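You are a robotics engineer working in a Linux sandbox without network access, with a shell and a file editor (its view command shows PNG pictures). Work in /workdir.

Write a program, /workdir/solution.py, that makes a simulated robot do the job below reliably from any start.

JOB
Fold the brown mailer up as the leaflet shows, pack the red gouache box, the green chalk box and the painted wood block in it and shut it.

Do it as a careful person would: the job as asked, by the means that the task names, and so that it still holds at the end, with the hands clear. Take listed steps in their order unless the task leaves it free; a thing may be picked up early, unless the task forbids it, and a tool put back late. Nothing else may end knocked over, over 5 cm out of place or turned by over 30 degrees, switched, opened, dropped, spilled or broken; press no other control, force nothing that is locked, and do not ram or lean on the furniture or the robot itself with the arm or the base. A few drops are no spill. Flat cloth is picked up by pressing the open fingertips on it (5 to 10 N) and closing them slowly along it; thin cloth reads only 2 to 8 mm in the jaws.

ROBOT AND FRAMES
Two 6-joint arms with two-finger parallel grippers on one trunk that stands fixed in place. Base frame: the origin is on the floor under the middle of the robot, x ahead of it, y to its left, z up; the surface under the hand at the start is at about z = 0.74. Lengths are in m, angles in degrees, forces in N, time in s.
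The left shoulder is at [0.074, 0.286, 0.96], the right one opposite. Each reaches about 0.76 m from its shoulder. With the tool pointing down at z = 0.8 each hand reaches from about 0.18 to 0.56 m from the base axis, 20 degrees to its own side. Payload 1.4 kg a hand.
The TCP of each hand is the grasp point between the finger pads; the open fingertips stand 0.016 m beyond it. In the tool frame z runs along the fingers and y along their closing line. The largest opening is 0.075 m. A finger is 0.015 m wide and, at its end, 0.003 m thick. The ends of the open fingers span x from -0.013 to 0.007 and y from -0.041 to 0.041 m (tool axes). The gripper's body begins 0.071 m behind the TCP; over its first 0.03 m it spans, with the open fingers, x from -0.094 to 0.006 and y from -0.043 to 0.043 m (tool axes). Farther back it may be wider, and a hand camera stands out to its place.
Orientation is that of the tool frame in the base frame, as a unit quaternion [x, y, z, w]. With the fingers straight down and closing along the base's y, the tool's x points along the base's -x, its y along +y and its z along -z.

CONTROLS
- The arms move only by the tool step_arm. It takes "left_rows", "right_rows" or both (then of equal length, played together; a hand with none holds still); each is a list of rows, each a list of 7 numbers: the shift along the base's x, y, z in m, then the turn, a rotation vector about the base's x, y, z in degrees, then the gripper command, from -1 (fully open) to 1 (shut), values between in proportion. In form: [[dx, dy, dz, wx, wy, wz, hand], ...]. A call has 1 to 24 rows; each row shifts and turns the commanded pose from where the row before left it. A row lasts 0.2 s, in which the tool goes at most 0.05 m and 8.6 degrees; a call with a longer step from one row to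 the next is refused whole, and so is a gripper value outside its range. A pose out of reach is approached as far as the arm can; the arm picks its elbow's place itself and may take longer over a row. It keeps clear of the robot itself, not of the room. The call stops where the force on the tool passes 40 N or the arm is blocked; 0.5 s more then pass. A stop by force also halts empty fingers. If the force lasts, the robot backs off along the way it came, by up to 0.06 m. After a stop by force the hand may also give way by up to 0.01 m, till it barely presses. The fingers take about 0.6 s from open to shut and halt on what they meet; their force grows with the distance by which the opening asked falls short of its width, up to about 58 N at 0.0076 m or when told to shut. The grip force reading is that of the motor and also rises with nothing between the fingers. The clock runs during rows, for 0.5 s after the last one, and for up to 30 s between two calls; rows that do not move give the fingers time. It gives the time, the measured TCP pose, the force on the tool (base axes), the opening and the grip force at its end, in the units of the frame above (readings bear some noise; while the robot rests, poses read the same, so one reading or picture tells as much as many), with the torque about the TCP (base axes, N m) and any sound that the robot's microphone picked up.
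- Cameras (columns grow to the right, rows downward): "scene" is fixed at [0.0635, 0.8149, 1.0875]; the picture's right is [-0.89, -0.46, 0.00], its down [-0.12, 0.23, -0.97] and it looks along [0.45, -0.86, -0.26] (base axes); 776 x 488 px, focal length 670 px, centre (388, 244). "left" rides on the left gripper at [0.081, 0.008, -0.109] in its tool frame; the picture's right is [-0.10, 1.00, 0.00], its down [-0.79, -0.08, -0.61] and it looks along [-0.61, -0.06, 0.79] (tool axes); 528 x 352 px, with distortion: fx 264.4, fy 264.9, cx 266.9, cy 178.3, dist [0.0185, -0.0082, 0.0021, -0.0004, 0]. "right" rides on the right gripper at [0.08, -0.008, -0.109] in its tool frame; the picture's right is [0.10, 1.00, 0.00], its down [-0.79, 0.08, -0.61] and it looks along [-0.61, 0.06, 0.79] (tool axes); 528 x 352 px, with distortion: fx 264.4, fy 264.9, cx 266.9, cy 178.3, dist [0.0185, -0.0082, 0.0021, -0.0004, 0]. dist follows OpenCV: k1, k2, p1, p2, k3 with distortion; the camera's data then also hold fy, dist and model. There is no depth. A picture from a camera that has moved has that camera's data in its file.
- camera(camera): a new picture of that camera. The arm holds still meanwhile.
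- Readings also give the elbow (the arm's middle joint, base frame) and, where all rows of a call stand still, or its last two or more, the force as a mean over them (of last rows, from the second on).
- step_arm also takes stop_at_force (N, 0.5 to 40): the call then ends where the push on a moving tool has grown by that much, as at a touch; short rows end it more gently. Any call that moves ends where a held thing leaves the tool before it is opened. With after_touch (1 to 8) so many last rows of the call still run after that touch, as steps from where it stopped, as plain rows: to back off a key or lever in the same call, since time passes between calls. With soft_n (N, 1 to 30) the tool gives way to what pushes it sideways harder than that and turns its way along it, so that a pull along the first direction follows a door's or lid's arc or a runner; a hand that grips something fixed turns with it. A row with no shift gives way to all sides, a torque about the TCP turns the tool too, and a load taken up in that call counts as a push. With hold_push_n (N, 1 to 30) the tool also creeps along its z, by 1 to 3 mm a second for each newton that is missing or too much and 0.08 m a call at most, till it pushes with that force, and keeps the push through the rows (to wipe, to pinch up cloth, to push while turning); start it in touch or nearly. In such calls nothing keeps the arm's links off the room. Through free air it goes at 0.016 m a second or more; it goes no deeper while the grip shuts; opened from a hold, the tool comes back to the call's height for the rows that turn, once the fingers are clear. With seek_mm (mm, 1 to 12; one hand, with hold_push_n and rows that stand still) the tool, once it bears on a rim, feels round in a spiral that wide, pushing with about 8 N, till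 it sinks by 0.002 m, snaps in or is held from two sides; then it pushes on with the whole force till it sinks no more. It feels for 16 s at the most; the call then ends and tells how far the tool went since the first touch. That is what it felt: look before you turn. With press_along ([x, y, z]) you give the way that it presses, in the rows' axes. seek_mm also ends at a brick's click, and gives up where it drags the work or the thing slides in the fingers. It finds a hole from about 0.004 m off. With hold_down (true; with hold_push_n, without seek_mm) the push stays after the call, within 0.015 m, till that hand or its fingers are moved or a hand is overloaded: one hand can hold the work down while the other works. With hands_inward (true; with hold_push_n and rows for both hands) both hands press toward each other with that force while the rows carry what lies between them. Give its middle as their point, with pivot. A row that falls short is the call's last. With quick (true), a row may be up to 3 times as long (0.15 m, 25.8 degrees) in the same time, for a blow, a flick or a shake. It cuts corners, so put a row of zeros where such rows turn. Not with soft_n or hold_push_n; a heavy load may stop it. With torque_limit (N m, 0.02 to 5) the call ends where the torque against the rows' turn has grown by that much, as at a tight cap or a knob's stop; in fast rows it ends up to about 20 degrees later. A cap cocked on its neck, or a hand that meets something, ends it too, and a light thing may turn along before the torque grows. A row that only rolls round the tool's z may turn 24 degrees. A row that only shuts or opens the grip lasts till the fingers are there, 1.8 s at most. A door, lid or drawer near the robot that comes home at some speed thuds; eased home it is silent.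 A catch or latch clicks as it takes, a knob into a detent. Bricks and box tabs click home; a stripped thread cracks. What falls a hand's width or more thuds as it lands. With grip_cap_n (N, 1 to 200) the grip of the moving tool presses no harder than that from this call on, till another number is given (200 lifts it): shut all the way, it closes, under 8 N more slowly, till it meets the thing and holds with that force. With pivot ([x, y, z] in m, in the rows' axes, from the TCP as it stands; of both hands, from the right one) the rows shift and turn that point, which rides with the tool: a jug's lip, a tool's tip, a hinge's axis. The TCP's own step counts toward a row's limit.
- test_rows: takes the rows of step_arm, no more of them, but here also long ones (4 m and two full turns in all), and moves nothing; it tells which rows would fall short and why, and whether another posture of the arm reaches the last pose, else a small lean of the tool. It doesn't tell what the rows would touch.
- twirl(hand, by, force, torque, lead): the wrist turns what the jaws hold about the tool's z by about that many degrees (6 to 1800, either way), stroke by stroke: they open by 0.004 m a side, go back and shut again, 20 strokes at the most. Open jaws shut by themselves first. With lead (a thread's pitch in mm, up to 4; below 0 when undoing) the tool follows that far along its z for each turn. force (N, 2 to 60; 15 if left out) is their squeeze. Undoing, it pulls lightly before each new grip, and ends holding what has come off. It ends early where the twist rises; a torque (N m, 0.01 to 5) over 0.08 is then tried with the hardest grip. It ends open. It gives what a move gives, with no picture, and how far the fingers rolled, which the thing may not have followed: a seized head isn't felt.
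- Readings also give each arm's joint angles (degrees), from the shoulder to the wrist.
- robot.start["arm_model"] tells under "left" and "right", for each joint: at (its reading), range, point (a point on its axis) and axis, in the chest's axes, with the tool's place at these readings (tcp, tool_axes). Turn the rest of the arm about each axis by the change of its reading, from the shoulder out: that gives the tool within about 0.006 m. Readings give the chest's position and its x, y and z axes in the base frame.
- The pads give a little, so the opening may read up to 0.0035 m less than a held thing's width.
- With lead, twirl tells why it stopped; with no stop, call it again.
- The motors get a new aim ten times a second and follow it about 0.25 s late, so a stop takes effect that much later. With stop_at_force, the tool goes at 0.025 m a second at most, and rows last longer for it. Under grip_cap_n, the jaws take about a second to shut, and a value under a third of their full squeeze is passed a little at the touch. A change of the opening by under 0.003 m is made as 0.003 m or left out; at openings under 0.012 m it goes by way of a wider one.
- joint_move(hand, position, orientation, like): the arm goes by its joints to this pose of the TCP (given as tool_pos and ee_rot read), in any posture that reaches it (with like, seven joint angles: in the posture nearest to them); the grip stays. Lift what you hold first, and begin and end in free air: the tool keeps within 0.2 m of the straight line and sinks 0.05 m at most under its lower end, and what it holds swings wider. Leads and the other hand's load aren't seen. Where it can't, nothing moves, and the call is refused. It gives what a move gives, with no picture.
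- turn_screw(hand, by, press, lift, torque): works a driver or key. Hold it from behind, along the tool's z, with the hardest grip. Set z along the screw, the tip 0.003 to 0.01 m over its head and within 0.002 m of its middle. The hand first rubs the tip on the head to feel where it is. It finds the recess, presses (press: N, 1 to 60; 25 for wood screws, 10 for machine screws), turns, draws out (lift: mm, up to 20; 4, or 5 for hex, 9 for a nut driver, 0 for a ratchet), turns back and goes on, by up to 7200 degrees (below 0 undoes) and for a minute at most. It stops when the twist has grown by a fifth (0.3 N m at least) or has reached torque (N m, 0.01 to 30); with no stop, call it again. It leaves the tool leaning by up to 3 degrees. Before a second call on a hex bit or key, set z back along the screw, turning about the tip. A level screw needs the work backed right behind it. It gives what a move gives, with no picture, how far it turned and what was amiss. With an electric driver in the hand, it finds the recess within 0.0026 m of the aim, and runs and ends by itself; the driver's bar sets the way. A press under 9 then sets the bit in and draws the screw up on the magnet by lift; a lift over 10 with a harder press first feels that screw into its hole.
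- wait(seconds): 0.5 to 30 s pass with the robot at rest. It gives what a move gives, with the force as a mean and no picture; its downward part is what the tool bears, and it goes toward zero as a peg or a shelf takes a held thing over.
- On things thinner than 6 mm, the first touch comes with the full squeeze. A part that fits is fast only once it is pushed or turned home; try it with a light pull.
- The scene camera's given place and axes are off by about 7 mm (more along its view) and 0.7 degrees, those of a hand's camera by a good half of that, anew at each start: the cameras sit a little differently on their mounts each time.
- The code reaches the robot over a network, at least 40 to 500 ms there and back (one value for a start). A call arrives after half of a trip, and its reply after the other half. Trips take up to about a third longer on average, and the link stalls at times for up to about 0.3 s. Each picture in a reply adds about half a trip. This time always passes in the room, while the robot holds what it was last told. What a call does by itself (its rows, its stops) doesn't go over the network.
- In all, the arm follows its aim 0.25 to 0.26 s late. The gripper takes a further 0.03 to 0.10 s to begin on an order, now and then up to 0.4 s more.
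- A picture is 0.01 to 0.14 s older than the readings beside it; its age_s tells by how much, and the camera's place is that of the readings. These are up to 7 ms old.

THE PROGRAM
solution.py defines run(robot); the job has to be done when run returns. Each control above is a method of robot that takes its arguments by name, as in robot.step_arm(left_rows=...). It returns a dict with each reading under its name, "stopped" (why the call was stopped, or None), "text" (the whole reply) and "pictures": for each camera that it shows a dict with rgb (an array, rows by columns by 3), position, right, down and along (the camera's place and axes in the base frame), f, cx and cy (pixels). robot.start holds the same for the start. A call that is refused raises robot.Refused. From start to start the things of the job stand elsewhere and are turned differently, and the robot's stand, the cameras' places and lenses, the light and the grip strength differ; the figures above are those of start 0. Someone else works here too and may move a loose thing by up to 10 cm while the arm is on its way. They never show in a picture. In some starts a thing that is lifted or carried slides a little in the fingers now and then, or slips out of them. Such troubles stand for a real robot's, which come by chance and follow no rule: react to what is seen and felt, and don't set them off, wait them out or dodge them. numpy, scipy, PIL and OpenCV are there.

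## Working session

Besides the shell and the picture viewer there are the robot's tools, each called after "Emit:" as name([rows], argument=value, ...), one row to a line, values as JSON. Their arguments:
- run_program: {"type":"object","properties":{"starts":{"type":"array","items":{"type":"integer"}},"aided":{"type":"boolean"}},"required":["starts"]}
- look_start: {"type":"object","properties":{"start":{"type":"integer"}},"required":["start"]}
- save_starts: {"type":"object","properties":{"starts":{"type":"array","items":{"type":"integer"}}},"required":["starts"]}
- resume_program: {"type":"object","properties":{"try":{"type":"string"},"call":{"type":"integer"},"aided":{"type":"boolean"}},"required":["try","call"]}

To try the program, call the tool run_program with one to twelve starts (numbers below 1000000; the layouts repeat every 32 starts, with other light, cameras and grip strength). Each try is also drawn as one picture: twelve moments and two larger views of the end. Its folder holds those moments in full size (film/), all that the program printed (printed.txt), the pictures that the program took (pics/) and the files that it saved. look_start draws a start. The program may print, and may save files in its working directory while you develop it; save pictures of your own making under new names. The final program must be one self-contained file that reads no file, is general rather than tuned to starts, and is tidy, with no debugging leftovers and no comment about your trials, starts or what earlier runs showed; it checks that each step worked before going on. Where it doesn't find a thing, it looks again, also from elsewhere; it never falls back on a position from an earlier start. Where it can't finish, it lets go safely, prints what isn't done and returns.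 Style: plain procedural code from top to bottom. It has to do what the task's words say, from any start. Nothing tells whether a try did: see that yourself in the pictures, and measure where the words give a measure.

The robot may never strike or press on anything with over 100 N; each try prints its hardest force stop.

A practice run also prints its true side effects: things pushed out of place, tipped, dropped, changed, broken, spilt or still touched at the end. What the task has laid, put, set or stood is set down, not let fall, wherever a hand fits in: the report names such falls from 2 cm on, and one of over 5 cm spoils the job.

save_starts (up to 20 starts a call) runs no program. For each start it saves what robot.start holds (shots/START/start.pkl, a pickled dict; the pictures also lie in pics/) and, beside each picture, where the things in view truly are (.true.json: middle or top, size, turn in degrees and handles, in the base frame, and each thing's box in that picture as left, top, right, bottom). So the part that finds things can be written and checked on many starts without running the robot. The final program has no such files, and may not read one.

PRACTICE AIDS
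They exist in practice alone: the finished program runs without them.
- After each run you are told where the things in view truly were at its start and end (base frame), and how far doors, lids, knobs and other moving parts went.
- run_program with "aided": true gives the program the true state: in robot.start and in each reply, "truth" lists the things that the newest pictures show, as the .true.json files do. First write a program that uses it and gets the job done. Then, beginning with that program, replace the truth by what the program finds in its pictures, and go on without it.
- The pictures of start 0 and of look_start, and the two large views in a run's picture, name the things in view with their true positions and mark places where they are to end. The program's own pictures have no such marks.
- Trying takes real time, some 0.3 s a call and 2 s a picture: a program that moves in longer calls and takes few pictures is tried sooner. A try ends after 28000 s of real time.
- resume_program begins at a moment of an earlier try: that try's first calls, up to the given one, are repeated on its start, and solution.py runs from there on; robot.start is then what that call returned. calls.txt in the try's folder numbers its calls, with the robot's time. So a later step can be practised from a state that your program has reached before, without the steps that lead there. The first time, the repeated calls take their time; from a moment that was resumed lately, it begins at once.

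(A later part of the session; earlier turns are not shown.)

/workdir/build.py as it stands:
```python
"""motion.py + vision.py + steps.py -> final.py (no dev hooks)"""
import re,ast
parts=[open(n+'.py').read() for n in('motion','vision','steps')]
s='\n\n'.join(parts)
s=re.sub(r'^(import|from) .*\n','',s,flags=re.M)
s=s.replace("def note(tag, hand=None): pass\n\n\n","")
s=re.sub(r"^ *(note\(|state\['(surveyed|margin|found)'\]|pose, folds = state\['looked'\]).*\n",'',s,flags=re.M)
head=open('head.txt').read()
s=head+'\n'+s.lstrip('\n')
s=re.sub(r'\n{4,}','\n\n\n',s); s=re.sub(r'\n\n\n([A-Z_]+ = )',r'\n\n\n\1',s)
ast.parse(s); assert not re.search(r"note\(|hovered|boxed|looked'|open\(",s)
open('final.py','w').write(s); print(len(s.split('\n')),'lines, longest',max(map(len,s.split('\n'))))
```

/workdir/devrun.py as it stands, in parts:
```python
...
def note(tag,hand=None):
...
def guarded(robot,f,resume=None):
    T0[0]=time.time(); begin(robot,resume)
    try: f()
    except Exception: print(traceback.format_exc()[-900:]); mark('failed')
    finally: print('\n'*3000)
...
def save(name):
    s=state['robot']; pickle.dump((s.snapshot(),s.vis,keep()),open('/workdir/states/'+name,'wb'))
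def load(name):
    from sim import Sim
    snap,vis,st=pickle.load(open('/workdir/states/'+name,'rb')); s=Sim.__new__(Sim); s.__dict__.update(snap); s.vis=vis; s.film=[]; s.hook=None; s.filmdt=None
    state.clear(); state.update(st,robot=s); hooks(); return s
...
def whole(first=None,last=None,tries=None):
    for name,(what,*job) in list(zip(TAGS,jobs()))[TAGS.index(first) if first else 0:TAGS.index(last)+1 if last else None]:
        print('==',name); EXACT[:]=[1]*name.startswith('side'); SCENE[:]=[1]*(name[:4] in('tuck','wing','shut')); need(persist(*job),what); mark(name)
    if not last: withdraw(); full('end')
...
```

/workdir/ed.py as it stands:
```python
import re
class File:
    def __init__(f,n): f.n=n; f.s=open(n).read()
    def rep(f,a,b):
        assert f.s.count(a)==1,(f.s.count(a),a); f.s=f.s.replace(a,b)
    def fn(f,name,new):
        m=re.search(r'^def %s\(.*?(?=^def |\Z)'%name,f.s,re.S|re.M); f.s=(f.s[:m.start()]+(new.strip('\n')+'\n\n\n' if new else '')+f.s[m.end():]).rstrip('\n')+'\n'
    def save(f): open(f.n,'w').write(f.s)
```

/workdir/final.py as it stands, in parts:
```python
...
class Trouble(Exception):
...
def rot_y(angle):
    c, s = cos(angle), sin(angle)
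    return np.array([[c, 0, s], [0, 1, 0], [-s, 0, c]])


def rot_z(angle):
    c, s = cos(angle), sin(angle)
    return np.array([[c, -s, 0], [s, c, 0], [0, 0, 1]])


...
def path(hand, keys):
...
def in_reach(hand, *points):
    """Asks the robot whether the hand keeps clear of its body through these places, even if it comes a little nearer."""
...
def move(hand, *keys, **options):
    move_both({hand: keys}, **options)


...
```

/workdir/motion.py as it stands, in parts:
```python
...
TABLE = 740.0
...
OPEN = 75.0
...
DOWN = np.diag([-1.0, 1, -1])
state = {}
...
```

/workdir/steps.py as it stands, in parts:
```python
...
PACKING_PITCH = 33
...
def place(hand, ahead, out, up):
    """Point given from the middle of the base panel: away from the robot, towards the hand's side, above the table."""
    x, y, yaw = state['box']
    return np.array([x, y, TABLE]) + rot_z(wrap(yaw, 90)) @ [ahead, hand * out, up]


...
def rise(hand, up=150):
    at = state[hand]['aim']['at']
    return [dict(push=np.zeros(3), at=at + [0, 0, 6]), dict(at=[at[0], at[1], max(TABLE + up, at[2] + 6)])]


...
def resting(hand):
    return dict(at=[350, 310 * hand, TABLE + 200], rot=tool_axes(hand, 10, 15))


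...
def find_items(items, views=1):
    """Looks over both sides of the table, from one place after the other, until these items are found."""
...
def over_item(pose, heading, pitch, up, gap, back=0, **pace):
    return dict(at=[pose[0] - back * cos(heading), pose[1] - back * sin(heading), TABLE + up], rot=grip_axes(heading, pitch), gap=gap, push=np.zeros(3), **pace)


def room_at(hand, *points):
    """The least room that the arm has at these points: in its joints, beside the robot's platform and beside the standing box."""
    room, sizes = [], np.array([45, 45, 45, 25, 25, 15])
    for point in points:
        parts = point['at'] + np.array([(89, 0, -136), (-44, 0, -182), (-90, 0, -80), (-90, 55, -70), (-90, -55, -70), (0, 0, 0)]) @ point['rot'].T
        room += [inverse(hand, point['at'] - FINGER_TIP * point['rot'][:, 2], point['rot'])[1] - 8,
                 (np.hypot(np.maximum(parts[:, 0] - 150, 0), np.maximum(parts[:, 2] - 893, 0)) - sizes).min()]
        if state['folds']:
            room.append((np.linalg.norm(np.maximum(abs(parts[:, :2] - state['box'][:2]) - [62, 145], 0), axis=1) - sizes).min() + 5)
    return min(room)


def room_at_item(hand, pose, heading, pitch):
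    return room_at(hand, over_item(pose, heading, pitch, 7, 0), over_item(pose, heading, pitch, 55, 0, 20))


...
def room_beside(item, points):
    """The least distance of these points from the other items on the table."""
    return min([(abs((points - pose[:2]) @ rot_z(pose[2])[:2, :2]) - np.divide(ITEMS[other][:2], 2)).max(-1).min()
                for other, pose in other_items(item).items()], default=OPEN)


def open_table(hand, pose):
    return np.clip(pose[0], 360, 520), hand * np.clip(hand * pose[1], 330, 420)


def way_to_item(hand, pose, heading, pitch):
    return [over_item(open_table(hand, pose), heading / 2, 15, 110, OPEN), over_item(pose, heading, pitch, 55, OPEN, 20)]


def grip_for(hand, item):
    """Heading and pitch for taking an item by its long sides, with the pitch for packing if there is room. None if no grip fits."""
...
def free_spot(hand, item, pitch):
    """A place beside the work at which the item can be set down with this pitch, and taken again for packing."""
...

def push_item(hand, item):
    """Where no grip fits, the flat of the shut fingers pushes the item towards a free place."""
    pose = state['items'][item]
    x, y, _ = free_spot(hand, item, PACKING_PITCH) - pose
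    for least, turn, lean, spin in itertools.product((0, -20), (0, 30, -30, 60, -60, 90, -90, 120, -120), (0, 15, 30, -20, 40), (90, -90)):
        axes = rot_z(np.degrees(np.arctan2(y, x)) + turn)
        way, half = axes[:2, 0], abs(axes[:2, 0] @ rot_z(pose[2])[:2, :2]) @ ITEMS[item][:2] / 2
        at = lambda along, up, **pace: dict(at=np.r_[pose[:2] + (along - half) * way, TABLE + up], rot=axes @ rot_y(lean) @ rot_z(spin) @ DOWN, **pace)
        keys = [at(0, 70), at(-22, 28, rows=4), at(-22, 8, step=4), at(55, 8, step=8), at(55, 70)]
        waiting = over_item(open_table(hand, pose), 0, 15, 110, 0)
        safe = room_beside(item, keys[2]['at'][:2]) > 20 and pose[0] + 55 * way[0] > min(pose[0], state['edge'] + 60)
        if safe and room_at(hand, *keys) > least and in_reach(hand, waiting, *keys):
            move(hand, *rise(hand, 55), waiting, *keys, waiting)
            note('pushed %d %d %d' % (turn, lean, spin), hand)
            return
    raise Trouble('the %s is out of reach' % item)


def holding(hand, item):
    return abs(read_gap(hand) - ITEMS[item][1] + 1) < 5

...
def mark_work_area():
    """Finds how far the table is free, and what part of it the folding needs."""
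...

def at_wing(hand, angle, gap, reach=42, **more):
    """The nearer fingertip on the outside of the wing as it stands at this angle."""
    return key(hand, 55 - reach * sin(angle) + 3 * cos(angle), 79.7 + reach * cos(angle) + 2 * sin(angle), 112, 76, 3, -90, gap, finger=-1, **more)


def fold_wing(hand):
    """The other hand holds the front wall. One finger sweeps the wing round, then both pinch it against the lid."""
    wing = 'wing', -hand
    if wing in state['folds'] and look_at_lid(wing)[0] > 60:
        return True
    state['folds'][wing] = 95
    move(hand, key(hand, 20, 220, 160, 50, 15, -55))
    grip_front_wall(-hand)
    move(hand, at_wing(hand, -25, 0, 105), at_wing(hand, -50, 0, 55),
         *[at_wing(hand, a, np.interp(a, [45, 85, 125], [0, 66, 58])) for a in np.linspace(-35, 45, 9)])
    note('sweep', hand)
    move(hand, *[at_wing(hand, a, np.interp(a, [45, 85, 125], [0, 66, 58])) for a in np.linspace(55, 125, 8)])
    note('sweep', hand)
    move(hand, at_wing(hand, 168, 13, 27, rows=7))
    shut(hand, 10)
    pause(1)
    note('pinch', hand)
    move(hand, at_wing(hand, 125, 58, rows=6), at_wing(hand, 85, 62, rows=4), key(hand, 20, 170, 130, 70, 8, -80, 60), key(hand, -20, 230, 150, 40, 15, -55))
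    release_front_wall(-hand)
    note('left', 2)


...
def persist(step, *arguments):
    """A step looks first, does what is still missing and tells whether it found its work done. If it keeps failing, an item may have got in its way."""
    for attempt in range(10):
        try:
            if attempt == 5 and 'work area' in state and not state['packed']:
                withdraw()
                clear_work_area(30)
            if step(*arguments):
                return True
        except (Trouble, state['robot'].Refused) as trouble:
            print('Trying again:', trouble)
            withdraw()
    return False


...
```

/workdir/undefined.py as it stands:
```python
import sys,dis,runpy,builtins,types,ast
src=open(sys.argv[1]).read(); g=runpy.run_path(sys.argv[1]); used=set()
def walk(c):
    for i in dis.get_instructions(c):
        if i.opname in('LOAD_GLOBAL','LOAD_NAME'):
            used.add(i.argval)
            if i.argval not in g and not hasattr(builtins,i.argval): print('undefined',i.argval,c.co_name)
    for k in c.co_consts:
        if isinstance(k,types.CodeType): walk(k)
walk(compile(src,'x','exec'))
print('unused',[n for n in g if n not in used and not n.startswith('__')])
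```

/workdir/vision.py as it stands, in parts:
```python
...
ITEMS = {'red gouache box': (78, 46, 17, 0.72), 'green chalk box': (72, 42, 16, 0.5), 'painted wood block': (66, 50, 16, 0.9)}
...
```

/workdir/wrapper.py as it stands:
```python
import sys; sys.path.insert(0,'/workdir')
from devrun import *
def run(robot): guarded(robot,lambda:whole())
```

```bash
cd /workdir; grep -hv '^$' runs/068*/printed.txt | cut -c1-270 | head -60
```

```text
         edge 129.0 far 645.0 lid hand -1 box [ 317.8  166.1 -131.4] red 0.81 [-6.1 -7.6 -0.7] gre 0.96 [-13.1  -8.   -0.9] pai 0.92 [ 0.8  1.  -0.4]
[[360.0, -330.0, 850.0], [201.0, -183.0, 795.0], [216.0, -170.0, 747.0]] [-0.3 -0.3 -0.9] [-0.7 -0.6  0.5]
    right hand would fall short: row 2 (row 2: the arm would meet the robot's body; short by 0.006 m and 1.0 degrees; another posture of the arm reaches the last pose)
   -> False
[ 215.9 -169.6   43.3] None
[[396.0, -367.0, 850.0], [376.0, -367.0, 795.0]] [ 0.5  0.  -0.8] [-0.8  0.  -0.5]
    every row is in reach
   -> True
[[185.0, -136.0, 748.0], [237.0, -193.0, 748.0], [237.0, -193.0, 810.0]] [-0.4  0.5 -0.8] [-0.7 -0.7  0. ]
    right hand would fall short: row 3, 4 (row 3: the arm would meet the robot's body; short by 0.036 m and 0.0 degrees; another posture of the arm reaches the last pose)
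   -> False
[[158.0, -151.0, 748.0], [231.0, -174.0, 748.0], [231.0, -174.0, 810.0]] [-0.5  0.1 -0.9] [-0.3 -0.9  0. ]
    right hand would fall short: row 2, 3, 4, 5 (row 2: the arm would meet the robot's body; short by 0.04 m and 12.0 degrees; another posture of the arm reaches the last pose)
   -> False
[[158.0, -151.0, 748.0], [231.0, -174.0, 748.0], [231.0, -174.0, 810.0]] [-0.6  0.2 -0.8] [-0.3 -0.9  0. ]
    right hand would fall short: row 2, 3, 4, 5 (row 2: the arm would meet the robot's body; short by 0.036 m and 12.0 degrees; another posture of the arm reaches the last pose)
   -> False
[[150.0, -184.0, 748.0], [225.0, -168.0, 748.0], [225.0, -168.0, 810.0]] [-0.5 -0.1 -0.9] [-0.2  1.   0. ]
    right hand would fall short: row 2, 3, 4, 5 (row 2: the arm would meet the robot's body; short by 0.04 m and 14.0 degrees; another posture of the arm reaches the last pose)
   -> False
[[150.0, -184.0, 748.0], [225.0, -168.0, 748.0], [225.0, -168.0, 810.0]] [-0.6 -0.1 -0.8] [-0.2  1.   0. ]
    right hand would fall short: row 2, 3, 4, 5 (row 2: the arm would meet the robot's body; short by 0.038 m and 14.0 degrees; another posture of the arm reaches the last pose)
   -> False
[[171.0, -211.0, 748.0], [227.0, -159.0, 748.0], [227.0, -159.0, 810.0]] [-0.5 -0.4 -0.8] [-0.7  0.7  0. ]
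    right hand would fall short: row 2, 3, 4, 5 (row 2: the arm would meet the robot's body; short by 0.016 m and 5.0 degrees; another posture of the arm reaches the last pose)
   -> False
Traceback (most recent call last):
  File "/workdir/devrun.py", line 83, in guarded
    try: f()
         ~^^
  File "solution.py", line 12, in go
    move(-1,resting(-1)); print(state['items'][item],grip_for(-1,item)); push_item(-1,item)
                                                                         ~~~~~~~~~^^^^^^^^^
  File "/workdir/steps.py", line 210, in push_item
    raise Trouble('the %s is out of reach' % item)
motion.Trouble: the red gouache box is out of reach
MARK failed call 54 real 16
```

```bash
cd /workdir; cat > p.py <<'EOF'
from ed import File
f=File('steps.py')
f.rep("""def room_at(hand, *points):""","""def above_item(pose, heading, pitch):
    return over_item(pose, heading, pitch, 55, OPEN, min(20, 10 + 0.8 * pitch))


def room_at(hand, *points):""")
f.rep("over_item(pose, heading, pitch, 55, 0, 20))","above_item(pose, heading, pitch))")
f.rep("over_item(pose, heading, pitch, 55, OPEN, 20)]","above_item(pose, heading, pitch)]")
f.fn('push_item','''
def push_item(hand, item):
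    """Where no grip fits, the flat of the shut fingers pushes the item towards a free place."""
    pose = state['items'][item]
    x, y, _ = free_spot(hand, item, PACKING_PITCH) - pose
    waiting = over_item(open_table(hand, pose), 0, 15, 110, 0)
    stances = [(0, 0), (15, 0), (30, 0), (0, 25), (15, 20), (-20, 0), (40, 0)]       # the body leans over the item, and away from the robot
    for least, turn, (lean, away), spin in itertools.product((0, -20), (0, 25, -25, 50, -50, 80, -80, 120, -120), stances, (90, -90)):
        axes = rot_z(np.degrees(np.arctan2(y, x)) + turn)
        way, half = axes[:2, 0], abs(axes[:2, 0] @ rot_z(pose[2])[:2, :2]) @ ITEMS[item][:2] / 2
        rot = rot_y(away) @ axes @ rot_y(lean) @ rot_z(spin) @ DOWN
        at = lambda along, up, **pace: dict(at=np.r_[pose[:2] + (along - half) * way, TABLE + up], rot=rot, **pace)
        keys = [at(0, 70), at(-20, 28, rows=4), at(-20, 8, step=4), at(55, 8, step=8), at(55, 70)]
        safe = room_beside(item, keys[2]['at'][:2]) > 20 and pose[0] + 55 * way[0] > min(pose[0] - 10, state['edge'] + 60)
        if safe and room_at(hand, *keys) > least and in_reach(hand, waiting, *keys):
            move(hand, *rise(hand, 55), waiting, *keys, waiting)
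            note('pushed %d %d %d %d' % (turn, lean, away, spin), hand)
            return
    raise Trouble('the %s is out of reach' % item)
''')
f.save()
EOF
python3 p.py
cat > solution.py <<'EOF'
import sys; sys.path.insert(0,'/workdir')
from devrun import *
import steps
def go():
    find_items(ITEMS,2); mark_work_area(); item='red gouache box'; move(-1,resting(-1)); out=[]
    steps.move=lambda *a,**k:None; steps.note=lambda tag,hand=None:out.append(tag)
    for x in(200,215,230,250):
        line=''
        for y in(-170,-280):
            for yaw in(0,45,70,90,110,135):
                state['items']={item:np.array([x,y,yaw*1.])}; g=grip_for(-1,item)
                if g: line+=' %d'%g[1]; continue
                try: push_item(-1,item); line+=' [%s]'%out[-1][7:]
                except Trouble: line+=' XX'
            line+=' |'
        print(x,line,state['robot'].ncalls,flush=True)
def run(robot): guarded(robot,go,('067_start23','survey'))
EOF
```

```text
(no output)
```

Emit:
resume_program(try="067_start23", call=36, aided=true)

```text
start 23: the program ran to its end; ended at 97 s after 242 calls; force stops 0; side effects: none; picture: runs/069_start23/film.png
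truly, at the start (base frame, m): brown mailer middle [0.32, 0.168, 0.741], turned -131.0 degrees; red gouache box middle [0.222, -0.162, 0.748], turned -136.0 degrees; brown mailer inside top [0.323, 0.165, 0.743], turned -131.0 degrees; green chalk box middle [0.351, -0.154, 0.748], turned -6.0 degrees; painted wood block middle [0.287, 0.491, 0.748], turned -59.0 degrees; brown mailer right back ear middle [0.315, 0.024, 0.741], turned to 0.0 degrees (shut 90.0, open 0.0); brown mailer right wall top middle [0.214, 0.044, 0.741], turned to 0.0 degrees (shut 90.0, open 0.0); brown mailer right outer wall middle [0.239, 0.073, 0.741], turned to -0.0 degrees (shut 90.0, open 0.0); brown mailer right inner wall middle [0.19, 0.016, 0.741], turned to 0.0 degrees (shut 90.0, open 0.0); brown mailer right lid wing middle [0.388, -0.03, 0.741], turned to 0.0 degrees (shut 90.0, open 0.0); brown mailer left front ear middle [0.326, 0.312, 0.741], turned to -0.0 degrees (shut 90.0, open 0.0); brown mailer front wall middle [0.252, 0.227, 0.741], turned to 0.0 degrees (shut 90.0, open 0.0); brown mailer back wall middle [0.39, 0.108, 0.741], turned to -0.0 degrees (shut 90.0, open 0.0); brown mailer left outer wall middle [0.402, 0.263, 0.741], turned to -0.0 degrees (shut 90.0, open 0.0); brown mailer right front ear middle [0.179, 0.141, 0.741], turned to -0.0 degrees (shut 90.0, open 0.0); brown mailer left wall top middle [0.427, 0.292, 0.741], turned to 0.0 degrees (shut 90.0, open 0.0)
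truly, at the end (base frame, m): brown mailer middle [0.32, 0.168, 0.741], turned -131.0 degrees; red gouache box middle [0.222, -0.162, 0.748], turned -136.0 degrees; brown mailer inside top [0.323, 0.165, 0.743], turned -131.0 degrees; green chalk box middle [0.351, -0.154, 0.748], turned -6.0 degrees; painted wood block middle [0.287, 0.491, 0.748], turned -59.0 degrees; brown mailer left inner wall middle [0.451, 0.32, 0.741], turned to 0.0 degrees (shut 90.0, open 0.0); brown mailer left wall top middle [0.427, 0.292, 0.741], turned to 0.0 degrees (shut 90.0, open 0.0); brown mailer left front ear middle [0.326, 0.312, 0.741], turned to -0.0 degrees (shut 90.0, open 0.0); brown mailer left outer wall middle [0.402, 0.263, 0.741], turned to -0.0 degrees (shut 90.0, open 0.0); brown mailer left back ear middle [0.462, 0.195, 0.741], turned to 0.0 degrees (shut 90.0, open 0.0); yellow cloth middle [0.527, -0.425, 0.761], its own corners [[0.469, -0.4, 0.741], [0.499, -0.51, 0.741], [0.558, -0.515, 0.741], [0.622, -0.313, 0.741]], 27% lying open; brown mailer front wall middle [0.252, 0.227, 0.741], turned to 0.0 degrees (shut 90.0, open 0.0); brown mailer left lid wing middle [0.526, 0.13, 0.741], turned to 0.0 degrees (shut 90.0, open 0.0); brown mailer back wall middle [0.39, 0.108, 0.741], turned to -0.0 degrees (shut 90.0, open 0.0); brown mailer right lid wing middle [0.388, -0.03, 0.741], turned to 0.0 degrees (shut 90.0, open 0.0); blue t-shirt middle [0.531, 0.738, 0.772], its own corners (two of the hem, then the upper outer ends) [[0.536, 0.659, 0.741], [0.527, 0.731, 0.741], [0.629, 0.787, 0.741], [0.454, 0.683, 0.741]], the middle of its top edge [0.553, 0.822, 0.745], 21% lying open
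truly, parts that move: brown mailer right back ear turns from 90 (shut) to 0 (open) degrees: 0 at the start, 0 to 0 on the way, 0 at the end; brown mailer right wall top turns from 90 (shut) to 0 (open) degrees: 0 at the start, 0 to 0 on the way, 0 at the end; brown mailer right outer wall turns from 90 (shut) to 0 (open) degrees: -0 at the start, -0 to -0 on the way, -0 at the end; brown mailer right inner wall turns from 90 (shut) to 0 (open) degrees: 0 at the start, 0 to 0 on the way, 0 at the end; brown mailer right lid wing turns from 90 (shut) to 0 (open) degrees: 0 at the start, 0 to 0 on the way, 0 at the end; brown mailer left front ear turns from 90 (shut) to 0 (open) degrees: -0 at the start, -0 to -0 on the way, -0 at the end; brown mailer front wall turns from 90 (shut) to 0 (open) degrees: 0 at the start, 0 to 0 on the way, 0 at the end; brown mailer back wall turns from 90 (shut) to 0 (open) degrees: -0 at the start, -0 to -0 on the way, -0 at the end
```

```bash
cd /workdir; grep -hv '^$' runs/069*/printed.txt | cut -c1-270 | head -60
```

```text
         edge 129.0 far 645.0 lid hand -1 box [ 317.8  166.1 -131.4] red 0.79 [-6.2 -7.6 -0.7] gre 0.96 [-13.1  -8.   -0.9] pai 0.92 [ 0.8  1.  -0.4]
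200  [-50 0 25 90] [-50 0 25 90] [-50 0 25 90] [-50 0 25 90] [-50 0 25 90] [-50 0 25 90] | [120 0 25 -90] [120 0 25 -90] [120 0 25 -90] [120 0 25 -90] [120 0 25 -90] [120 0 25 -90] | 127
215  -27 -27 [-25 0 25 90] [-25 0 25 90] [-25 0 25 90] -27 | -27 -27 [-50 0 25 90] [-50 0 25 90] [-50 0 25 90] -27 | 227
230  -21 -21 -27 [-25 0 25 90] -3 -21 | -21 -21 -9 [-50 0 25 90] 3 -21 | 266
250  -15 -9 21 33 33 -9 | -15 -9 21 27 21 -9 | 278
```

```bash
cd /workdir; cp wrapper.py solution.py; (./drys 3 6 2>&1 | cut -c1-150 | grep -v WRONG); python3 build.py && python3 undefined.py final.py; cp steps.py steps_070.py; grep -n -i -E "start [0-9]|trial|debug|run [0-9]" final.py | head; awk 'length>165' final.py | wc -l
```

```text
--- 3: MARK shut call 426 real 226
236 472 centred r e(0,2,1) w0 F(0,0,0) g15 F=85  {rf1|F 7 rf-1|F 9} <>
368 726 centred l e(1,3,0) w1 F(0,0,0) g15 F=85 box(0,1,0)  {lf1|F 8 lf-1|F 10} <>
435 840 end    F=85 B=91 Lid=90 T=89 rbe=90 rfe=90 rO=90 rt=90 rI=90 rW=104 lbe=90 lfe=90 lO=90 lt=90 lI=90 lW=104 box(1,-1,0)  {} <>
--- 6: MARK failed call 555 real 432
238 466 centred r e(0,2,0) w0 F(0,0,0) g15 F=84  {rf1|F 6 rf-1|F 9} <lbe|lt 151>
375 731 centred l e(1,1,1) w0 F(0,0,0) g15 F=85  {lf1|F 8 lf-1|F 10} <rbe|rt 172 lbe|lt 149>
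433 838 centred r e(0,2,0) w0 F(0,0,0) g15 F=85 box(0,4,1)  {rf1|F 8 rf-1|F 10} <rbe|rt 171 lbe|lt 149>
507 975 centred r e(0,2,0) w0 F(0,0,0) g15 F=85 rt=86 box(3,5,1)  {rf1|F 8 rf-1|F 9} <rbe|rt 120 lbe|lt 102>
    raise Trouble(what)
motion.Trouble: folding the left wing
1556 lines, longest 180
unused ['run']
579:            trials = x + np.outer(step * np.arange(-4, 5), way)
580:            x = max((trial for trial in trials if i >= len(loose) or -15 < trial[i] < 125), key=match, default=x)
10
```

```bash
cd /workdir; grep -v '^$' /tmp/d6.txt | awk '/^== side\+1/{p=1} p' | cut -c1-150 | grep -v -E "crest|level" | head -90
```

```text
== side+1
202 381 look    {} <>
         agree 843/1 front 82/82 back 88/86 err[-0.1 -3.2 -0.2] 
203 385 hold   r e(1,-1,3) w1 F(-2,-2,24) g50  {rf-1|rO 24} <>
204 390 press  l e(0,12,-2) w4 F(-2,13,13) g61  {rf-1|rO 26 lf1|table 15} <>
206 398 top    l e(-3,-2,-3) w1 F(0,1,2) g60 lt=9 lI=66 box(0,2,0)  {lf1|table 26 rf-1|rO 34 lf1|lI 13} <>
214 409 look   lt=2 lI=35 box(-1,4,0)  {rf-1|rO 36} <>
         agree 840/1 outer-1 -1/-1 inner-1 38/35 err[ 0.8 -3.7 -0.2] 
215 413 hold   r e(1,-1,3) w1 F(-3,-2,22) g50  {rf-1|rO 22} <>
217 422 in     l e(-4,0,-1) w1 F(0,0,0) g58 lfe=95 lO=90 lt=6 lI=51  {rf-1|rO 30} <>
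220 428 drag   r e(-6,-8,-2) w2 F(-4,0,5) g28 rbe=109 rfe=99 lO=89 box(9,4,5)  {rf-1|rO 23 rf1|rbe 7 rf1|F 11} <>
222 432 stroke r e(-1,2,-1) w1 F(1,-2,16) g4 B=82 rbe=89 rfe=86 box(8,4,7)  {rf1|F 12 rbody|F 14 rf-1|rfe 17 rf1|rfe 8} <>
223 434 rolled l e(-1,-5,1) w1 F(-1,0,1) g48 lbe=94 lI=120  {rbody|F 7 rf1|F 9 rf1|rfe 9 rf-1|rfe 8 lf1|lO 6} <lbe|lI 4>
228 449 left   l e(0,2,-1) w0 F(0,0,0) g0 r e(-1,2,-1) w1 F(0,0,0) g7 lt=84 lI=90 box(10,1,5) CLEAR41  {lbody|lt 25 lf-1|lI 5 rf1|base 4 rf1|F 10 rf1|
234 454 look   box(1,3,0)  {} <lbe|lt 150>
         agree 632/1 outer-1 88/90 inner-1 84/90 err[-1.1 -3.2  0.5] 
236 460 front  r e(6,0,-1) w2 F(1,0,1) g3 F=88 box(7,5,0)  {rf1|F 14 rf-1|F 13} <lbe|lt 151>
238 466 centred r e(0,2,0) w0 F(0,0,0) g15 F=84  {rf1|F 6 rf-1|F 9} <lbe|lt 151>
244 470 look   box(1,4,0)  {} <lbe|lt 151>
         agree 641/1 outer-1 87/90 inner-1 90/90 err[-1.1 -3.6  0.5] 
MARK side+1 call 244 real 121
== side-1
250 475 look    {} <lbe|lt 151>
         agree 873/1 front 85/84 back 85/83 err[-0.5 -3.  -0. ] 
251 480 hold   l e(1,1,1) w1 F(0,3,20) g50  {lf-1|base 35} <lbe|lt 151>
252 484 press  r e(1,14,-2) w4 F(-2,13,13) g61 box(0,2,0)  {lf1|table 15 rf-1|table 17} <lbe|lt 151>
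254 492 top    r e(0,-3,-3) w1 F(1,1,2) g60 rt=7 rI=72  {lf1|table 15 rf-1|table 21 rf-1|rI 21} <lbe|lt 151>
262 503 look   rt=2 rI=38  {lf-1|base 30 lf1|table 16} <lbe|lt 151>
         agree 904/1 outer+1 -0/0 inner+1 43/38 err[ 0.3 -2.6 -0.1] 
263 508 hold   l e(1,1,1) w0 F(-4,4,27) g50  {lf-1|base 30} <lbe|lt 151>
265 516 in     r e(-2,0,-1) w0 F(0,0,0) g58 rfe=89 rO=86 rt=6 rI=58 box(-1,1,-1)  {lf1|table 12} <lbe|lt 151>
267 519 rolled r e(-2,-3,0) w1 F(-1,1,-2) g48 rO=87 rI=121  {lf1|table 13 rf-1|rO 5} <lbe|lt 151>
272 534 left   l e(-1,3,-2) w1 F(0,0,0) g0 r e(-1,1,-1) w0 F(0,0,0) g0 rt=84 box(-1,1,-1)  {lf1|table 17 lf-1|base 29 rbody|rt 29 rf1|rI 6 rf-1|rO 4} 
278 540 look   box(2,3,0)  {} <rbe|rt 173 lbe|lt 149>
         agree 670/1 outer+1 88/90 inner+1 84/90 err[-1.6 -2.8 -0. ] 
MARK side-1 call 278 real 143
== red
281 540 look    {} <rbe|rt 173 lbe|lt 149>
         agree 399/1  err[-0.9 -2.8 -0. ] 
284 548 hover  r e(0,1,-1) w0 F(0,0,0) g75  {} <rbe|rt 173 lbe|lt 149>
         red g score 1.36 at [ 225.8 -390.7   59.4] err [-0.2 -5.7 -0.6] grip [ 59.8 -15. ]
285 553 grasp  r e(2,1,0) w1 F(0,0,0) g46  {rf1|red gouache box 12 rf-1|red gouache box 12} <rbe|rt 173 lbe|lt 149>
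288 562 parked r e(0,2,4) w1 F(0,0,0) g75 margin3  {rf1|red gouache box 12 rf-1|red gouache box 12} <rbe|rt 173 lbe|lt 149>
291 565 look    {} <rbe|rt 173 lbe|lt 149>
         agree 399/1  err[-0.7 -3.4 -0.1] 
294 571 hover  r e(-1,1,-1) w0 F(0,0,0) g75  {} <rbe|rt 173 lbe|lt 149>
         red g score 1.28 at [ 399.4 -478.5   -0.8] err [-2.4 -6.9 -0.3] grip [ 0. 33.]
295 577 grasp  r e(1,2,1) w1 F(0,0,0) g46  {rf1|red gouache box 12 rf-1|red gouache box 12} <rbe|rt 172 lbe|lt 149>
297 584 carry  r e(2,1,-3) w0 F(0,0,0) g47  {rf1|red gouache box 12 rf-1|red gouache box 12} <rbe|rt 172 lbe|lt 149>
298 584 still 213 [ 1.6  2.1 -0.7]  {rf1|red gouache box 12 rf-1|red gouache box 12} <rbe|rt 172 lbe|lt 149>
299 587 down   r e(3,0,7) w0 F(-2,1,6) g47  {rf1|red gouache box 12 rf-1|red gouache box 13} <rbe|rt 172 lbe|lt 149 base|red gouache box 5>
303 593 look   box(0,3,0)  {rf1|red gouache box 12 rf-1|red gouache box 13} <base|red gouache box 5 rbe|rt 172 lbe|lt 149>
         agree 357/1  err[ 0.3 -2.9 -0.4] 
305 595 inbox  l e(-1,0,-1) w0 F(0,0,0) g75  {} <rbe|rt 172 lbe|lt 149>
         red g score 1.31 err [ 1.3 -0.6 -6. ] from box [-1.  -2.3  0.7] [(12, 0)]
MARK red call 306 real 159
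== gre
309 601 look    {} <rbe|rt 172 lbe|lt 149>
         agree 322/1  err[ 1.2 -3.1 -0.2] 
312 607 hover  r e(-1,-1,-1) w0 F(0,0,0) g75  {} <rbe|rt 172 lbe|lt 149>
         green score 1.87 at [ 345.3 -379.     6.1] err [-0.7 -7.  -0.9] grip [ 7.2 21. ]
313 612 grasp  r e(2,1,1) w0 F(-1,0,6) g42  {rf1|green chalk box 6 rf-1|green chalk box 12} <rbe|rt 172 lbe|lt 149>
316 619 parked r e(1,1,3) w1 F(0,0,0) g75  {rf1|green chalk box 13 rf-1|green chalk box 12} <rbe|rt 172 lbe|lt 149>
319 621 look    {} <rbe|rt 172 lbe|lt 149>
         agree 356/1  err[ 0.6 -2.7 -0.1] 
322 628 hover  r e(-1,-1,-1) w0 F(0,0,0) g75  {} <rbe|rt 172 lbe|lt 149>
         green score 1.85 at [ 395.  -367.     0.2] err [-1.1 -4.9 -0.3] grip [ 0. 33.]
323 633 grasp  r e(2,1,1) w0 F(0,0,0) g42  {rf1|green chalk box 12 rf-1|green chalk box 12} <rbe|rt 172 lbe|lt 149>
325 639 carry  r e(2,1,-3) w0 F(0,0,0) g43  {rf1|green chalk box 12 rf-1|green chalk box 12} <rbe|rt 172 lbe|lt 149>
326 639 still 207 [ 0.4  0.8 -0.7]  {rf1|green chalk box 12 rf-1|green chalk box 12} <rbe|rt 172 lbe|lt 149>
327 642 down   r e(4,0,7) w1 F(-1,2,4) g43  {rf1|green chalk box 12 rf-1|green chalk box 13} <rbe|rt 172 lbe|lt 149>
331 649 look    {rf1|green chalk box 12 rf-1|green chalk box 13} <rbe|rt 172 lbe|lt 149>
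         agree 351/1  err[ 0.2 -2.9 -0.3] 
333 651 inbox  l e(-1,0,-1) w0 F(0,0,0) g75  {} <rbe|rt 172 lbe|lt 149>
         green score 2.00 err [-1.7  1.2  0.1] from box [ 1.9 -1.2  0.7] [(28, 0)]
MARK gre call 334 real 174
== pai
337 656 look    {} <rbe|rt 172 lbe|lt 149>
         agree 328/1  err[ 1.1 -3.1 -0.1] 
340 663 hover  l e(-2,0,-2) w0 F(0,0,0) g75  {} <rbe|rt 172 lbe|lt 149>
         paint score 1.02 at [392.  370.7  -0.1] err [ 3.3 -2.3 -0.1] grip [ 0. 33.]
341 668 grasp  l e(1,0,0) w0 F(0,0,0) g50  {lf1|painted wood block 12 lf-1|painted wood block 12} <rbe|rt 172 lbe|lt 149>
343 674 carry  l e(3,2,-2) w0 F(0,0,0) g51  {lf1|painted wood block 12 lf-1|painted wood block 12} <rbe|rt 172 lbe|lt 149>
344 674 still 201 [-0.5 -1.4  0.5]  {lf1|painted wood block 12 lf-1|painted wood block 12} <rbe|rt 172 lbe|lt 149>
345 677 down   l e(3,3,6) w0 F(0,2,3) g51  {lf1|painted wood block 13 lf-1|painted wood block 12} <rbe|rt 172 lbe|lt 149>
349 683 look    {lf1|painted wood block 13 lf-1|painted wood block 12} <rbe|rt 172 lbe|lt 149>
         agree 359/1  err[ 0.2 -3.4 -0.1] 
351 685 inbox  l e(-1,0,-1) w0 F(0,0,0) g75  {} <rbe|rt 172 lbe|lt 149>
         paint score 1.08 err [-2.1  1.9  1.7] from box [ 5.3  3.7 -0.9] [(44, 0)]
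MARK pai call 352 real 187
```

```bash
cd /workdir; grep -v '^$' /tmp/d6.txt | awk '/^== wing\+1/{p=1} p' | sed 's/<.*//' | cut -c1-170 | head -24
```

```text
== wing+1
384 744 front  r e(2,-1,-1) w1 F(-1,0,0) g3 F=89 box(3,3,0)  {rf1|F 8 rf-1|F 12} 
385 748 sweep  l e(5,1,2) w2 F(1,0,0) g0 lW=55  {rf1|F 9 rf-1|F 8} 
386 750 sweep  l e(2,2,-2) w1 F(0,0,0) g58 lW=35  {lf1|lW 4 rf1|F 8 rf-1|F 8} 
389 754 pinch  l e(13,5,3) w3 F(1,2,1) g5 F=91 Lid=10 lW=10 box(3,2,-1) tilt2  {lf1|Lid 5 rf1|F 12 rf-1|F 10 lf-1|lW 6 lbody|lW 16 lf-1|Lid 9} 
391 762 left   l e(0,0,1) w0 F(0,0,0) g0 r e(0,2,0) w0 F(0,0,0) g15 F=85 Lid=3 lW=20  {lbody|lW 19 lf-1|Lid 8 rf1|F 9 rf-1|F 9} 
397 766 look   box(1,3,0)  {} 
         agree 752/1 wing-1 0/20 err[-1.  -3.1 -0.3]  WRONG wing-1
400 774 front  r e(4,-1,-1) w1 F(-1,0,0) g3 F=88 box(4,3,0)  {rf1|F 7 rf-1|F 11} 
401 778 sweep  l e(2,1,1) w1 F(1,0,0) g0 lW=59 margin5  {rf1|F 8 rf-1|F 9} 
402 780 sweep  l e(4,3,-1) w1 F(1,1,1) g58 lW=35  {rf1|F 8 rf-1|F 9} 
405 785 pinch  l e(14,6,4) w3 F(2,3,1) g5 F=91 Lid=10 lW=10 box(5,2,-1) tilt2  {lf1|Lid 6 rf1|F 8 rf-1|F 8 lf-1|lW 7 lbody|lW 16 lf-1|Lid 9} 
407 792 left   l e(-3,-1,-1) w1 F(0,0,0) g0 r e(0,1,1) w0 F(0,0,0) g15 F=85 Lid=3 lW=20  {lbody|lW 19 lf-1|Lid 8 rf1|F 7 rf-1|F 8} 
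413 796 look   box(1,3,0)  {} 
         agree 758/1 wing-1 6/20 err[-1.1 -2.8 -0.4] 
416 804 front  r e(4,-1,-1) w1 F(-1,0,0) g3 F=89 box(4,3,0)  {rf1|F 9 rf-1|F 13} 
417 808 sweep  l e(2,1,1) w1 F(1,0,0) g0 lW=59 box(6,3,0) margin1  {rf1|F 8 rf-1|F 9} 
418 811 sweep  l e(5,3,1) w1 F(1,1,1) g58 lW=34  {lf1|lW 8 rf1|F 9 rf-1|F 8} 
421 815 pinch  l e(15,6,5) w3 F(2,2,1) g5 F=90 Lid=10 lW=9 tilt2  {lf1|Lid 8 rf1|F 7 rf-1|F 9 lf-1|lW 6 lbody|lW 17 lf-1|Lid 10} 
423 823 left   l e(-2,-1,0) w0 F(0,0,0) g0 r e(-1,0,1) w1 F(0,0,0) g15 F=85 Lid=3 lW=20  {lbody|lW 19 lf1|Lid 4 lf-1|Lid 8 rf1|F 7 rf-1|F 8} 
429 827 look   box(1,3,0)  {} 
         agree 755/1 wing-1 -1/20 err[-1.  -2.7 -0.2]  WRONG wing-1
431 833 front  r e(4,-1,-1) w1 F(-1,0,0) g3 F=88 box(4,3,0)  {rf1|F 6 rf-1|F 9} 
433 838 centred r e(0,2,0) w0 F(0,0,0) g15 F=85 box(0,4,1)  {rf1|F 8 rf-1|F 10} 
```

```bash
cd /workdir; for d in runs/06[356]_start*; do echo -n "${d#runs/06}: "; awk '/^== wing\+1/{p=1} /^== shut/{p=0} p' $d/printed.txt | grep -E "sweep|pinch|agree" | sed -E 's/.*(sweep|pinch) .* [lr]W=(-?[0-9]+).*/\2/; s/.*(sweep|pinch) .*/?/; s/.*agree [0-9]+\/[0-9] wing.. ([^ ]*).*/[\1]/' | tr '\n' ' ' | cut -c1-130; echo; done | grep -v '^$'
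```

```text
3_start57: 
3_start58: 18 121 172 [84/98] 22 122 172 [108/98] 
3_start59: 19 113 172 [84/98] 25 113 172 [78/97] 
3_start60: 19 122 172 [108/99] 19 123 172 [96/98] 
3_start61: 18 124 172 [102/98] 19 121 172 [96/98] 
3_start62: 19 122 172 [102/98] 19 119 172 [90/98] 
3_start63: 21 122 172 [114/97] 22 121 172 [108/98] 
3_start64: 19 111 172 [78/98] 24 118 172 [114/97] 
3_start65: 20 123 172 [102/98] 18 116 172 [90/98] 
3_start66: 20 119 172 [90/98] 18 128 172 [90/99] 
3_start67: 16 122 172 [90/99] 20 119 172 [108/99] 
3_start68: 17 122 172 [90/98] 18 122 172 [90/98] [84/98] 
5_start57: 26 119 172 [107/98] [107/98] 18 122 172 [108/99] 
5_start69: 20 120 172 [90/98] [108/98] 18 121 172 [114/98] 
5_start70: 22 122 172 [96/98] 17 128 172 [90/98] 
5_start71: 
5_start72: 27 116 172 [96/97] [101/97] 15 123 172 [120/98] 
5_start73: 22 115 172 [102/97] 19 118 172 [84/97] 
5_start74: 23 119 172 [108/99] [90/98] 17 126 172 [120/98] 
5_start75: 18 120 172 [90/98] 19 125 172 [90/98] 
5_start76: 21 121 172 [90/98] [90/97] 20 117 172 [114/98] 
5_start77: 26 115 172 [90/97] [84/97] 18 124 172 [108/97] 
5_start78: 16 126 172 [102/98] 23 117 172 [84/97] 
5_start79: 20 122 172 [78/97] 19 124 172 [108/98] 
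6_start71: 20 116 172 [96/98] 16 124 172 [113/97] 
6_start80: 18 125 172 [115/98] 18 122 172 [107/98] 
6_start81: 20 121 172 [108/98] 23 116 172 [84/98] 
6_start82: 21 123 172 [90/98] [108/98] 20 119 172 [84/98] 
6_start83: 20 116 172 [102/97] [102/97] 22 121 172 [102/97] [102/97] 
6_start84: 21 120 172 [84/98] 19 123 172 [108/98] 
6_start85: 18 124 172 [90/98] 20 122 172 [84/97] 
6_start86: 21 109 172 [108/98] [102/98] 18 121 172 [78/98] 
6_start87: 22 119 172 [102/98] 19 122 172 [96/98] 
6_start88: 20 122 172 [90/98] 18 125 172 [114/98] 
6_start89: 25 119 172 [102/98] 16 126 172 [84/98] 
6_start90: 15 125 172 [84/98] 21 119 172 [96/99] 
```

```bash
cd /workdir; cat > p.py <<'EOF'
from ed import File
f=File('steps.py')
f.rep("def at_wing(hand, angle, gap, reach=42, **more):","def at_wing(hand, angle, gap, reach, **more):")
f.rep("""    state['folds'][wing] = 95
""","""    state['folds'][wing] = 95
    reach = (42, 35, 28)[state['attempt'] % 3]       # nearer the crease if the edge has slipped off
    sweeping = lambda angle, **pace: at_wing(hand, angle, np.interp(angle, [45, 85, 125], [0, 66, 58]), reach, **pace)
""")
f.rep("""at_wing(hand, -50, 0, 55),
         *[at_wing(hand, a, np.interp(a, [45, 85, 125], [0, 66, 58])) for a in np.linspace(-35, 45, 9)])""","""at_wing(hand, -50, 0, 55), *map(sweeping, range(-35, 46, 10)))""")
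f.rep("move(hand, *[at_wing(hand, a, np.interp(a, [45, 85, 125], [0, 66, 58])) for a in np.linspace(55, 125, 8)])","move(hand, *map(sweeping, range(55, 126, 10)))")
f.rep("at_wing(hand, 125, 58, rows=6), at_wing(hand, 85, 62, rows=4),","sweeping(125, rows=6), at_wing(hand, 85, 62, 42, rows=4),")
f.rep("""    for attempt in range(10):
        try:
            if attempt == 5""","""    for attempt in range(10):
        state['attempt'] = attempt
        try:
            if attempt == 5""")
f.save()
EOF
python3 p.py; cat > t30.py <<'EOF'
from devrun import *
import devrun
devrun.OVERRIDE[:]=[1]; devrun.SHOW[0]=400; devrun.mark=lambda n:print('MARK',n)
load('d6_tuck'); whole('wing+1','shut')
EOF
cd /tmp/dry6 && PYTHONPATH=/workdir python3 /workdir/t30.py | grep -v '^$' | cut -c1-120 | head -50
```

```text
Traceback (most recent call last):
  File "/workdir/t30.py", line 1, in <module>
    from devrun import *
  File "/workdir/devrun.py", line 4, in <module>
    import steps
  File "/workdir/steps.py", line 1, in <module>
    from vision import *
  File "/workdir/vision.py", line 1, in <module>
    import cv2
ModuleNotFoundError: No module named 'cv2'
```

```bash
cd /workdir; echo $PYTHONPATH; python3 t30.py | grep -v '^$' | cut -c1-120 | head -50
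```

```text
== wing+1
384 744 front  r e(2,-1,-1) w1 F(-1,0,0) g3 F=89 B=83 Lid=2 T=69 rbe=90 rfe=90 rO=90 rt=84 rI=90 lbe=90 lfe=90 lO=90 lt=
385 748 sweep  l e(5,1,2) w2 F(1,0,0) g0 lW=55  {} <>
386 750 sweep  l e(2,2,-2) w1 F(0,0,0) g58 lW=35  {} <>
389 754 pinch  l e(13,5,3) w3 F(1,2,1) g5 F=91 Lid=10 lW=10 box(3,2,-1) tilt2  {} <>
391 762 left   l e(0,0,1) w0 F(0,0,0) g0 r e(0,2,0) w0 F(0,0,0) g15 F=85 Lid=3 lW=20  {} <>
397 766 look   box(1,3,0)  {} <>
         agree 752/1 wing-1 0/20 err[-1.0352 -3.0588 -0.2974]  WRONG wing-1
400 774 front  r e(4,-1,-1) w1 F(-1,0,0) g3 F=88 box(4,3,0)  {} <>
401 778 sweep  l e(4,1,1) w1 F(1,0,0) g0 lW=59 margin5  {} <>
402 780 sweep  l e(1,8,-3) w2 F(-1,4,2) g59 Lid=0 lW=100 box(7,1,-2)  {} <>
405 785 pinch  l e(20,13,-2) w5 F(1,5,1) g5 Lid=12 lW=172 box(7,0,-3)  {} <>
407 792 left   l e(-3,-1,-1) w1 F(0,0,0) g0 r e(0,1,1) w0 F(0,0,0) g15 F=85 Lid=2 lW=102 box(6,1,-2)  {} <>
413 796 look   box(1,3,0)  {} <>
         agree 727/1 wing-1 36/102 err[-1.1338 -2.5848 -0.391 ]  WRONG wing-1
415 803 front  r e(4,-1,-1) w1 F(-1,0,0) g3 F=89 box(4,3,0)  {} <>
417 808 centred r e(0,2,0) w0 F(0,0,0) g15 F=85 box(-1,3,1)  {} <>
423 812 look   box(1,3,0)  {} <>
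         agree 728/1 wing-1 30/102 err[-1.2679 -3.0021 -0.3162]  WRONG wing-1
MARK wing+1
== wing-1
426 820 front  l e(0,0,-2) w0 F(-1,4,9) g3 F=89  {} <>
427 824 sweep  r e(7,2,2) w2 F(1,0,0) g0 rW=53  {} <>
428 826 sweep  r e(1,2,-2) w1 F(0,0,0) g58 rW=39  {} <>
431 830 pinch  r e(14,7,1) w3 F(1,2,1) g5 F=91 Lid=9 rW=10 box(2,4,1) tilt1  {} <>
433 838 left   l e(1,1,1) w0 F(0,0,0) g15 r e(-1,1,0) w0 F(0,0,0) g0 F=85 Lid=3 rW=22  {} <>
439 842 look   box(1,3,0)  {} <>
         agree 714/1 wing+1 0/22 err[-1.1413 -2.8747 -0.2833]  WRONG wing+1
442 850 front  l e(1,0,-2) w0 F(-1,0,1) g3 F=89  {} <>
443 854 sweep  r e(4,2,1) w1 F(0,1,1) g0 rW=57  {} <>
444 856 sweep  r e(2,2,-2) w1 F(-1,1,1) g58 rW=114  {} <>
447 861 pinch  r e(15,8,0) w4 F(4,3,2) g7 F=91 Lid=10 rW=172 box(3,5,2) tilt1  {} <>
449 868 left   l e(1,1,1) w0 F(0,0,0) g15 r e(-1,1,0) w0 F(0,0,0) g0 F=85 Lid=3 rW=104  {} <>
455 873 look   box(1,3,0)  {} <>
         agree 685/1 wing+1 32/104 err[-1.1725 -3.3875 -0.3008]  WRONG wing+1
MARK wing-1
== shut
461 877 look    {} <>
         agree 987/1 lid -12/3 tuck 74/69 err[-0.8226 -3.2517 -0.25  ] 
463 884 V      r e(3,1,3) w1 F(-1,2,6) g42 Lid=31 T=112 box(-6,3,-2) margin-1  {} <>
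464 886 L46    r e(4,2,0) w1 F(-1,-2,2) g41 Lid=52 box(-4,2,-3)  {} <>
465 889 L70 69 r e(5,2,0) w2 F(-2,0,2) g41 Lid=75 box(-2,1,-4) margin0  {} <>
466 892 open   r e(-2,4,-5) w1 F(1,0,3) g64 Lid=87 T=88 box(-4,0,-5) margin4  {} <>
467 894 down   r e(-3,3,-4) w1 F(-5,6,12) g75 Lid=99 T=80  {} <>
469 906 free   r e(0,1,0) w0 F(0,0,0) g0 Lid=96 T=82 box(-5,2,-7)  {} <>
475 911 look   Lid=93 T=84 box(1,3,0)  {} <>
         agree 782/1 lid 83/93 tuck 96/84 err[-1.0469 -2.8603 -0.2149] 
MARK shut
```

```bash
cd /workdir; python3 build.py && python3 undefined.py final.py; cp steps.py steps_070.py; cp final.py solution.py; cp final.py final_070.py; python3 -c "import ast;ast.parse(open('solution.py').read())"; sed -n 1,40p solution.py; grep -n "^[A-Z_]*\(, [A-Z_]*\)* = " solution.py
```

```text
1558 lines, longest 180
unused ['run']
"""Folds the mailer as its leaflet shows, packs the three items in it and shuts it.

Lengths are in mm, angles in degrees and forces in N. The file has three parts: moving the soft arms,
finding the mailer and the items in the hand cameras' pictures, and the steps of the job.
"""
import itertools
import re

import cv2
import numpy as np
from scipy.ndimage import map_coordinates
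from scipy.optimize import least_squares
from scipy.spatial.transform import Rotation

HANDS = {1: 'left', -1: 'right'}       # a hand is named by the sign of y on its side
TABLE = 740.0
FINGER_TIP = 16.0
OPEN = 75.0
LIMITS = np.array([[-148, 173], [-88, 118], [2, 175], [-88, 88], [2, 178], [-118, 118.0]])
STIFFNESS = np.array([80, 80, 80, 10, 10, 10.0])
FRICTION_LAG = np.array([0.42, 0, 1.12, 1.45, 1.25, 1.1])       # degrees; the shoulder's grows with the arm's reach
FLANGE = np.array([[0, 0, 1.0], [0, 1, 0], [-1, 0, 0]])
PALM = np.array([6, 0, -87.0])
DOWN = np.diag([-1.0, 1, -1])
state = {}


class Trouble(Exception):
    pass


def sin(angle):
    return np.sin(np.radians(angle))


def cos(angle):
    return np.cos(np.radians(angle))


def rot_x(angle):
15:HANDS = {1: 'left', -1: 'right'}       # a hand is named by the sign of y on its side
16:TABLE = 740.0
17:FINGER_TIP = 16.0
18:OPEN = 75.0
19:LIMITS = np.array([[-148, 173], [-88, 118], [2, 175], [-88, 88], [2, 178], [-118, 118.0]])
20:STIFFNESS = np.array([80, 80, 80, 10, 10, 10.0])
21:FRICTION_LAG = np.array([0.42, 0, 1.12, 1.45, 1.25, 1.1])       # degrees; the shoulder's grows with the arm's reach
22:FLANGE = np.array([[0, 0, 1.0], [0, 1, 0], [-1, 0, 0]])
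23:PALM = np.array([6, 0, -87.0])
24:DOWN = np.diag([-1.0, 1, -1])
268:CARD = 3.0
269:BACKLASH = np.array([0.15, 0.07, 0, 0.1, 0.1, 0.15])
270:FINGER = np.array([(6.5, 6.5, -9), (6.5, 3.0, 16), (6.5, 0.5, 16), (-5, 0.5, 16), (-19, 1.1, 4)])
272:ITEMS = {'red gouache box': (78, 46, 17, 0.72), 'green chalk box': (72, 42, 16, 0.5), 'painted wood block': (66, 50, 16, 0.9)}
273:MAP_CORNER, MAP_CELL, MAP_SIZE = np.array([0.0, -700]), 3.0, (300, 500)
322:PANELS = mailer_panels()
323:CORNERS = [np.c_[outline, np.zeros(len(outline))] for *_, outline in PANELS.values()]
324:EDGES = panel_edges()
673:BOX_PLACE = np.array([386.0, 0, -90])
674:PACKING_PITCH = 33
675:EAR_FOLDED = 68
676:TUCK_STOP = 113       # the tuck's angle at which it meets the folded wings
```

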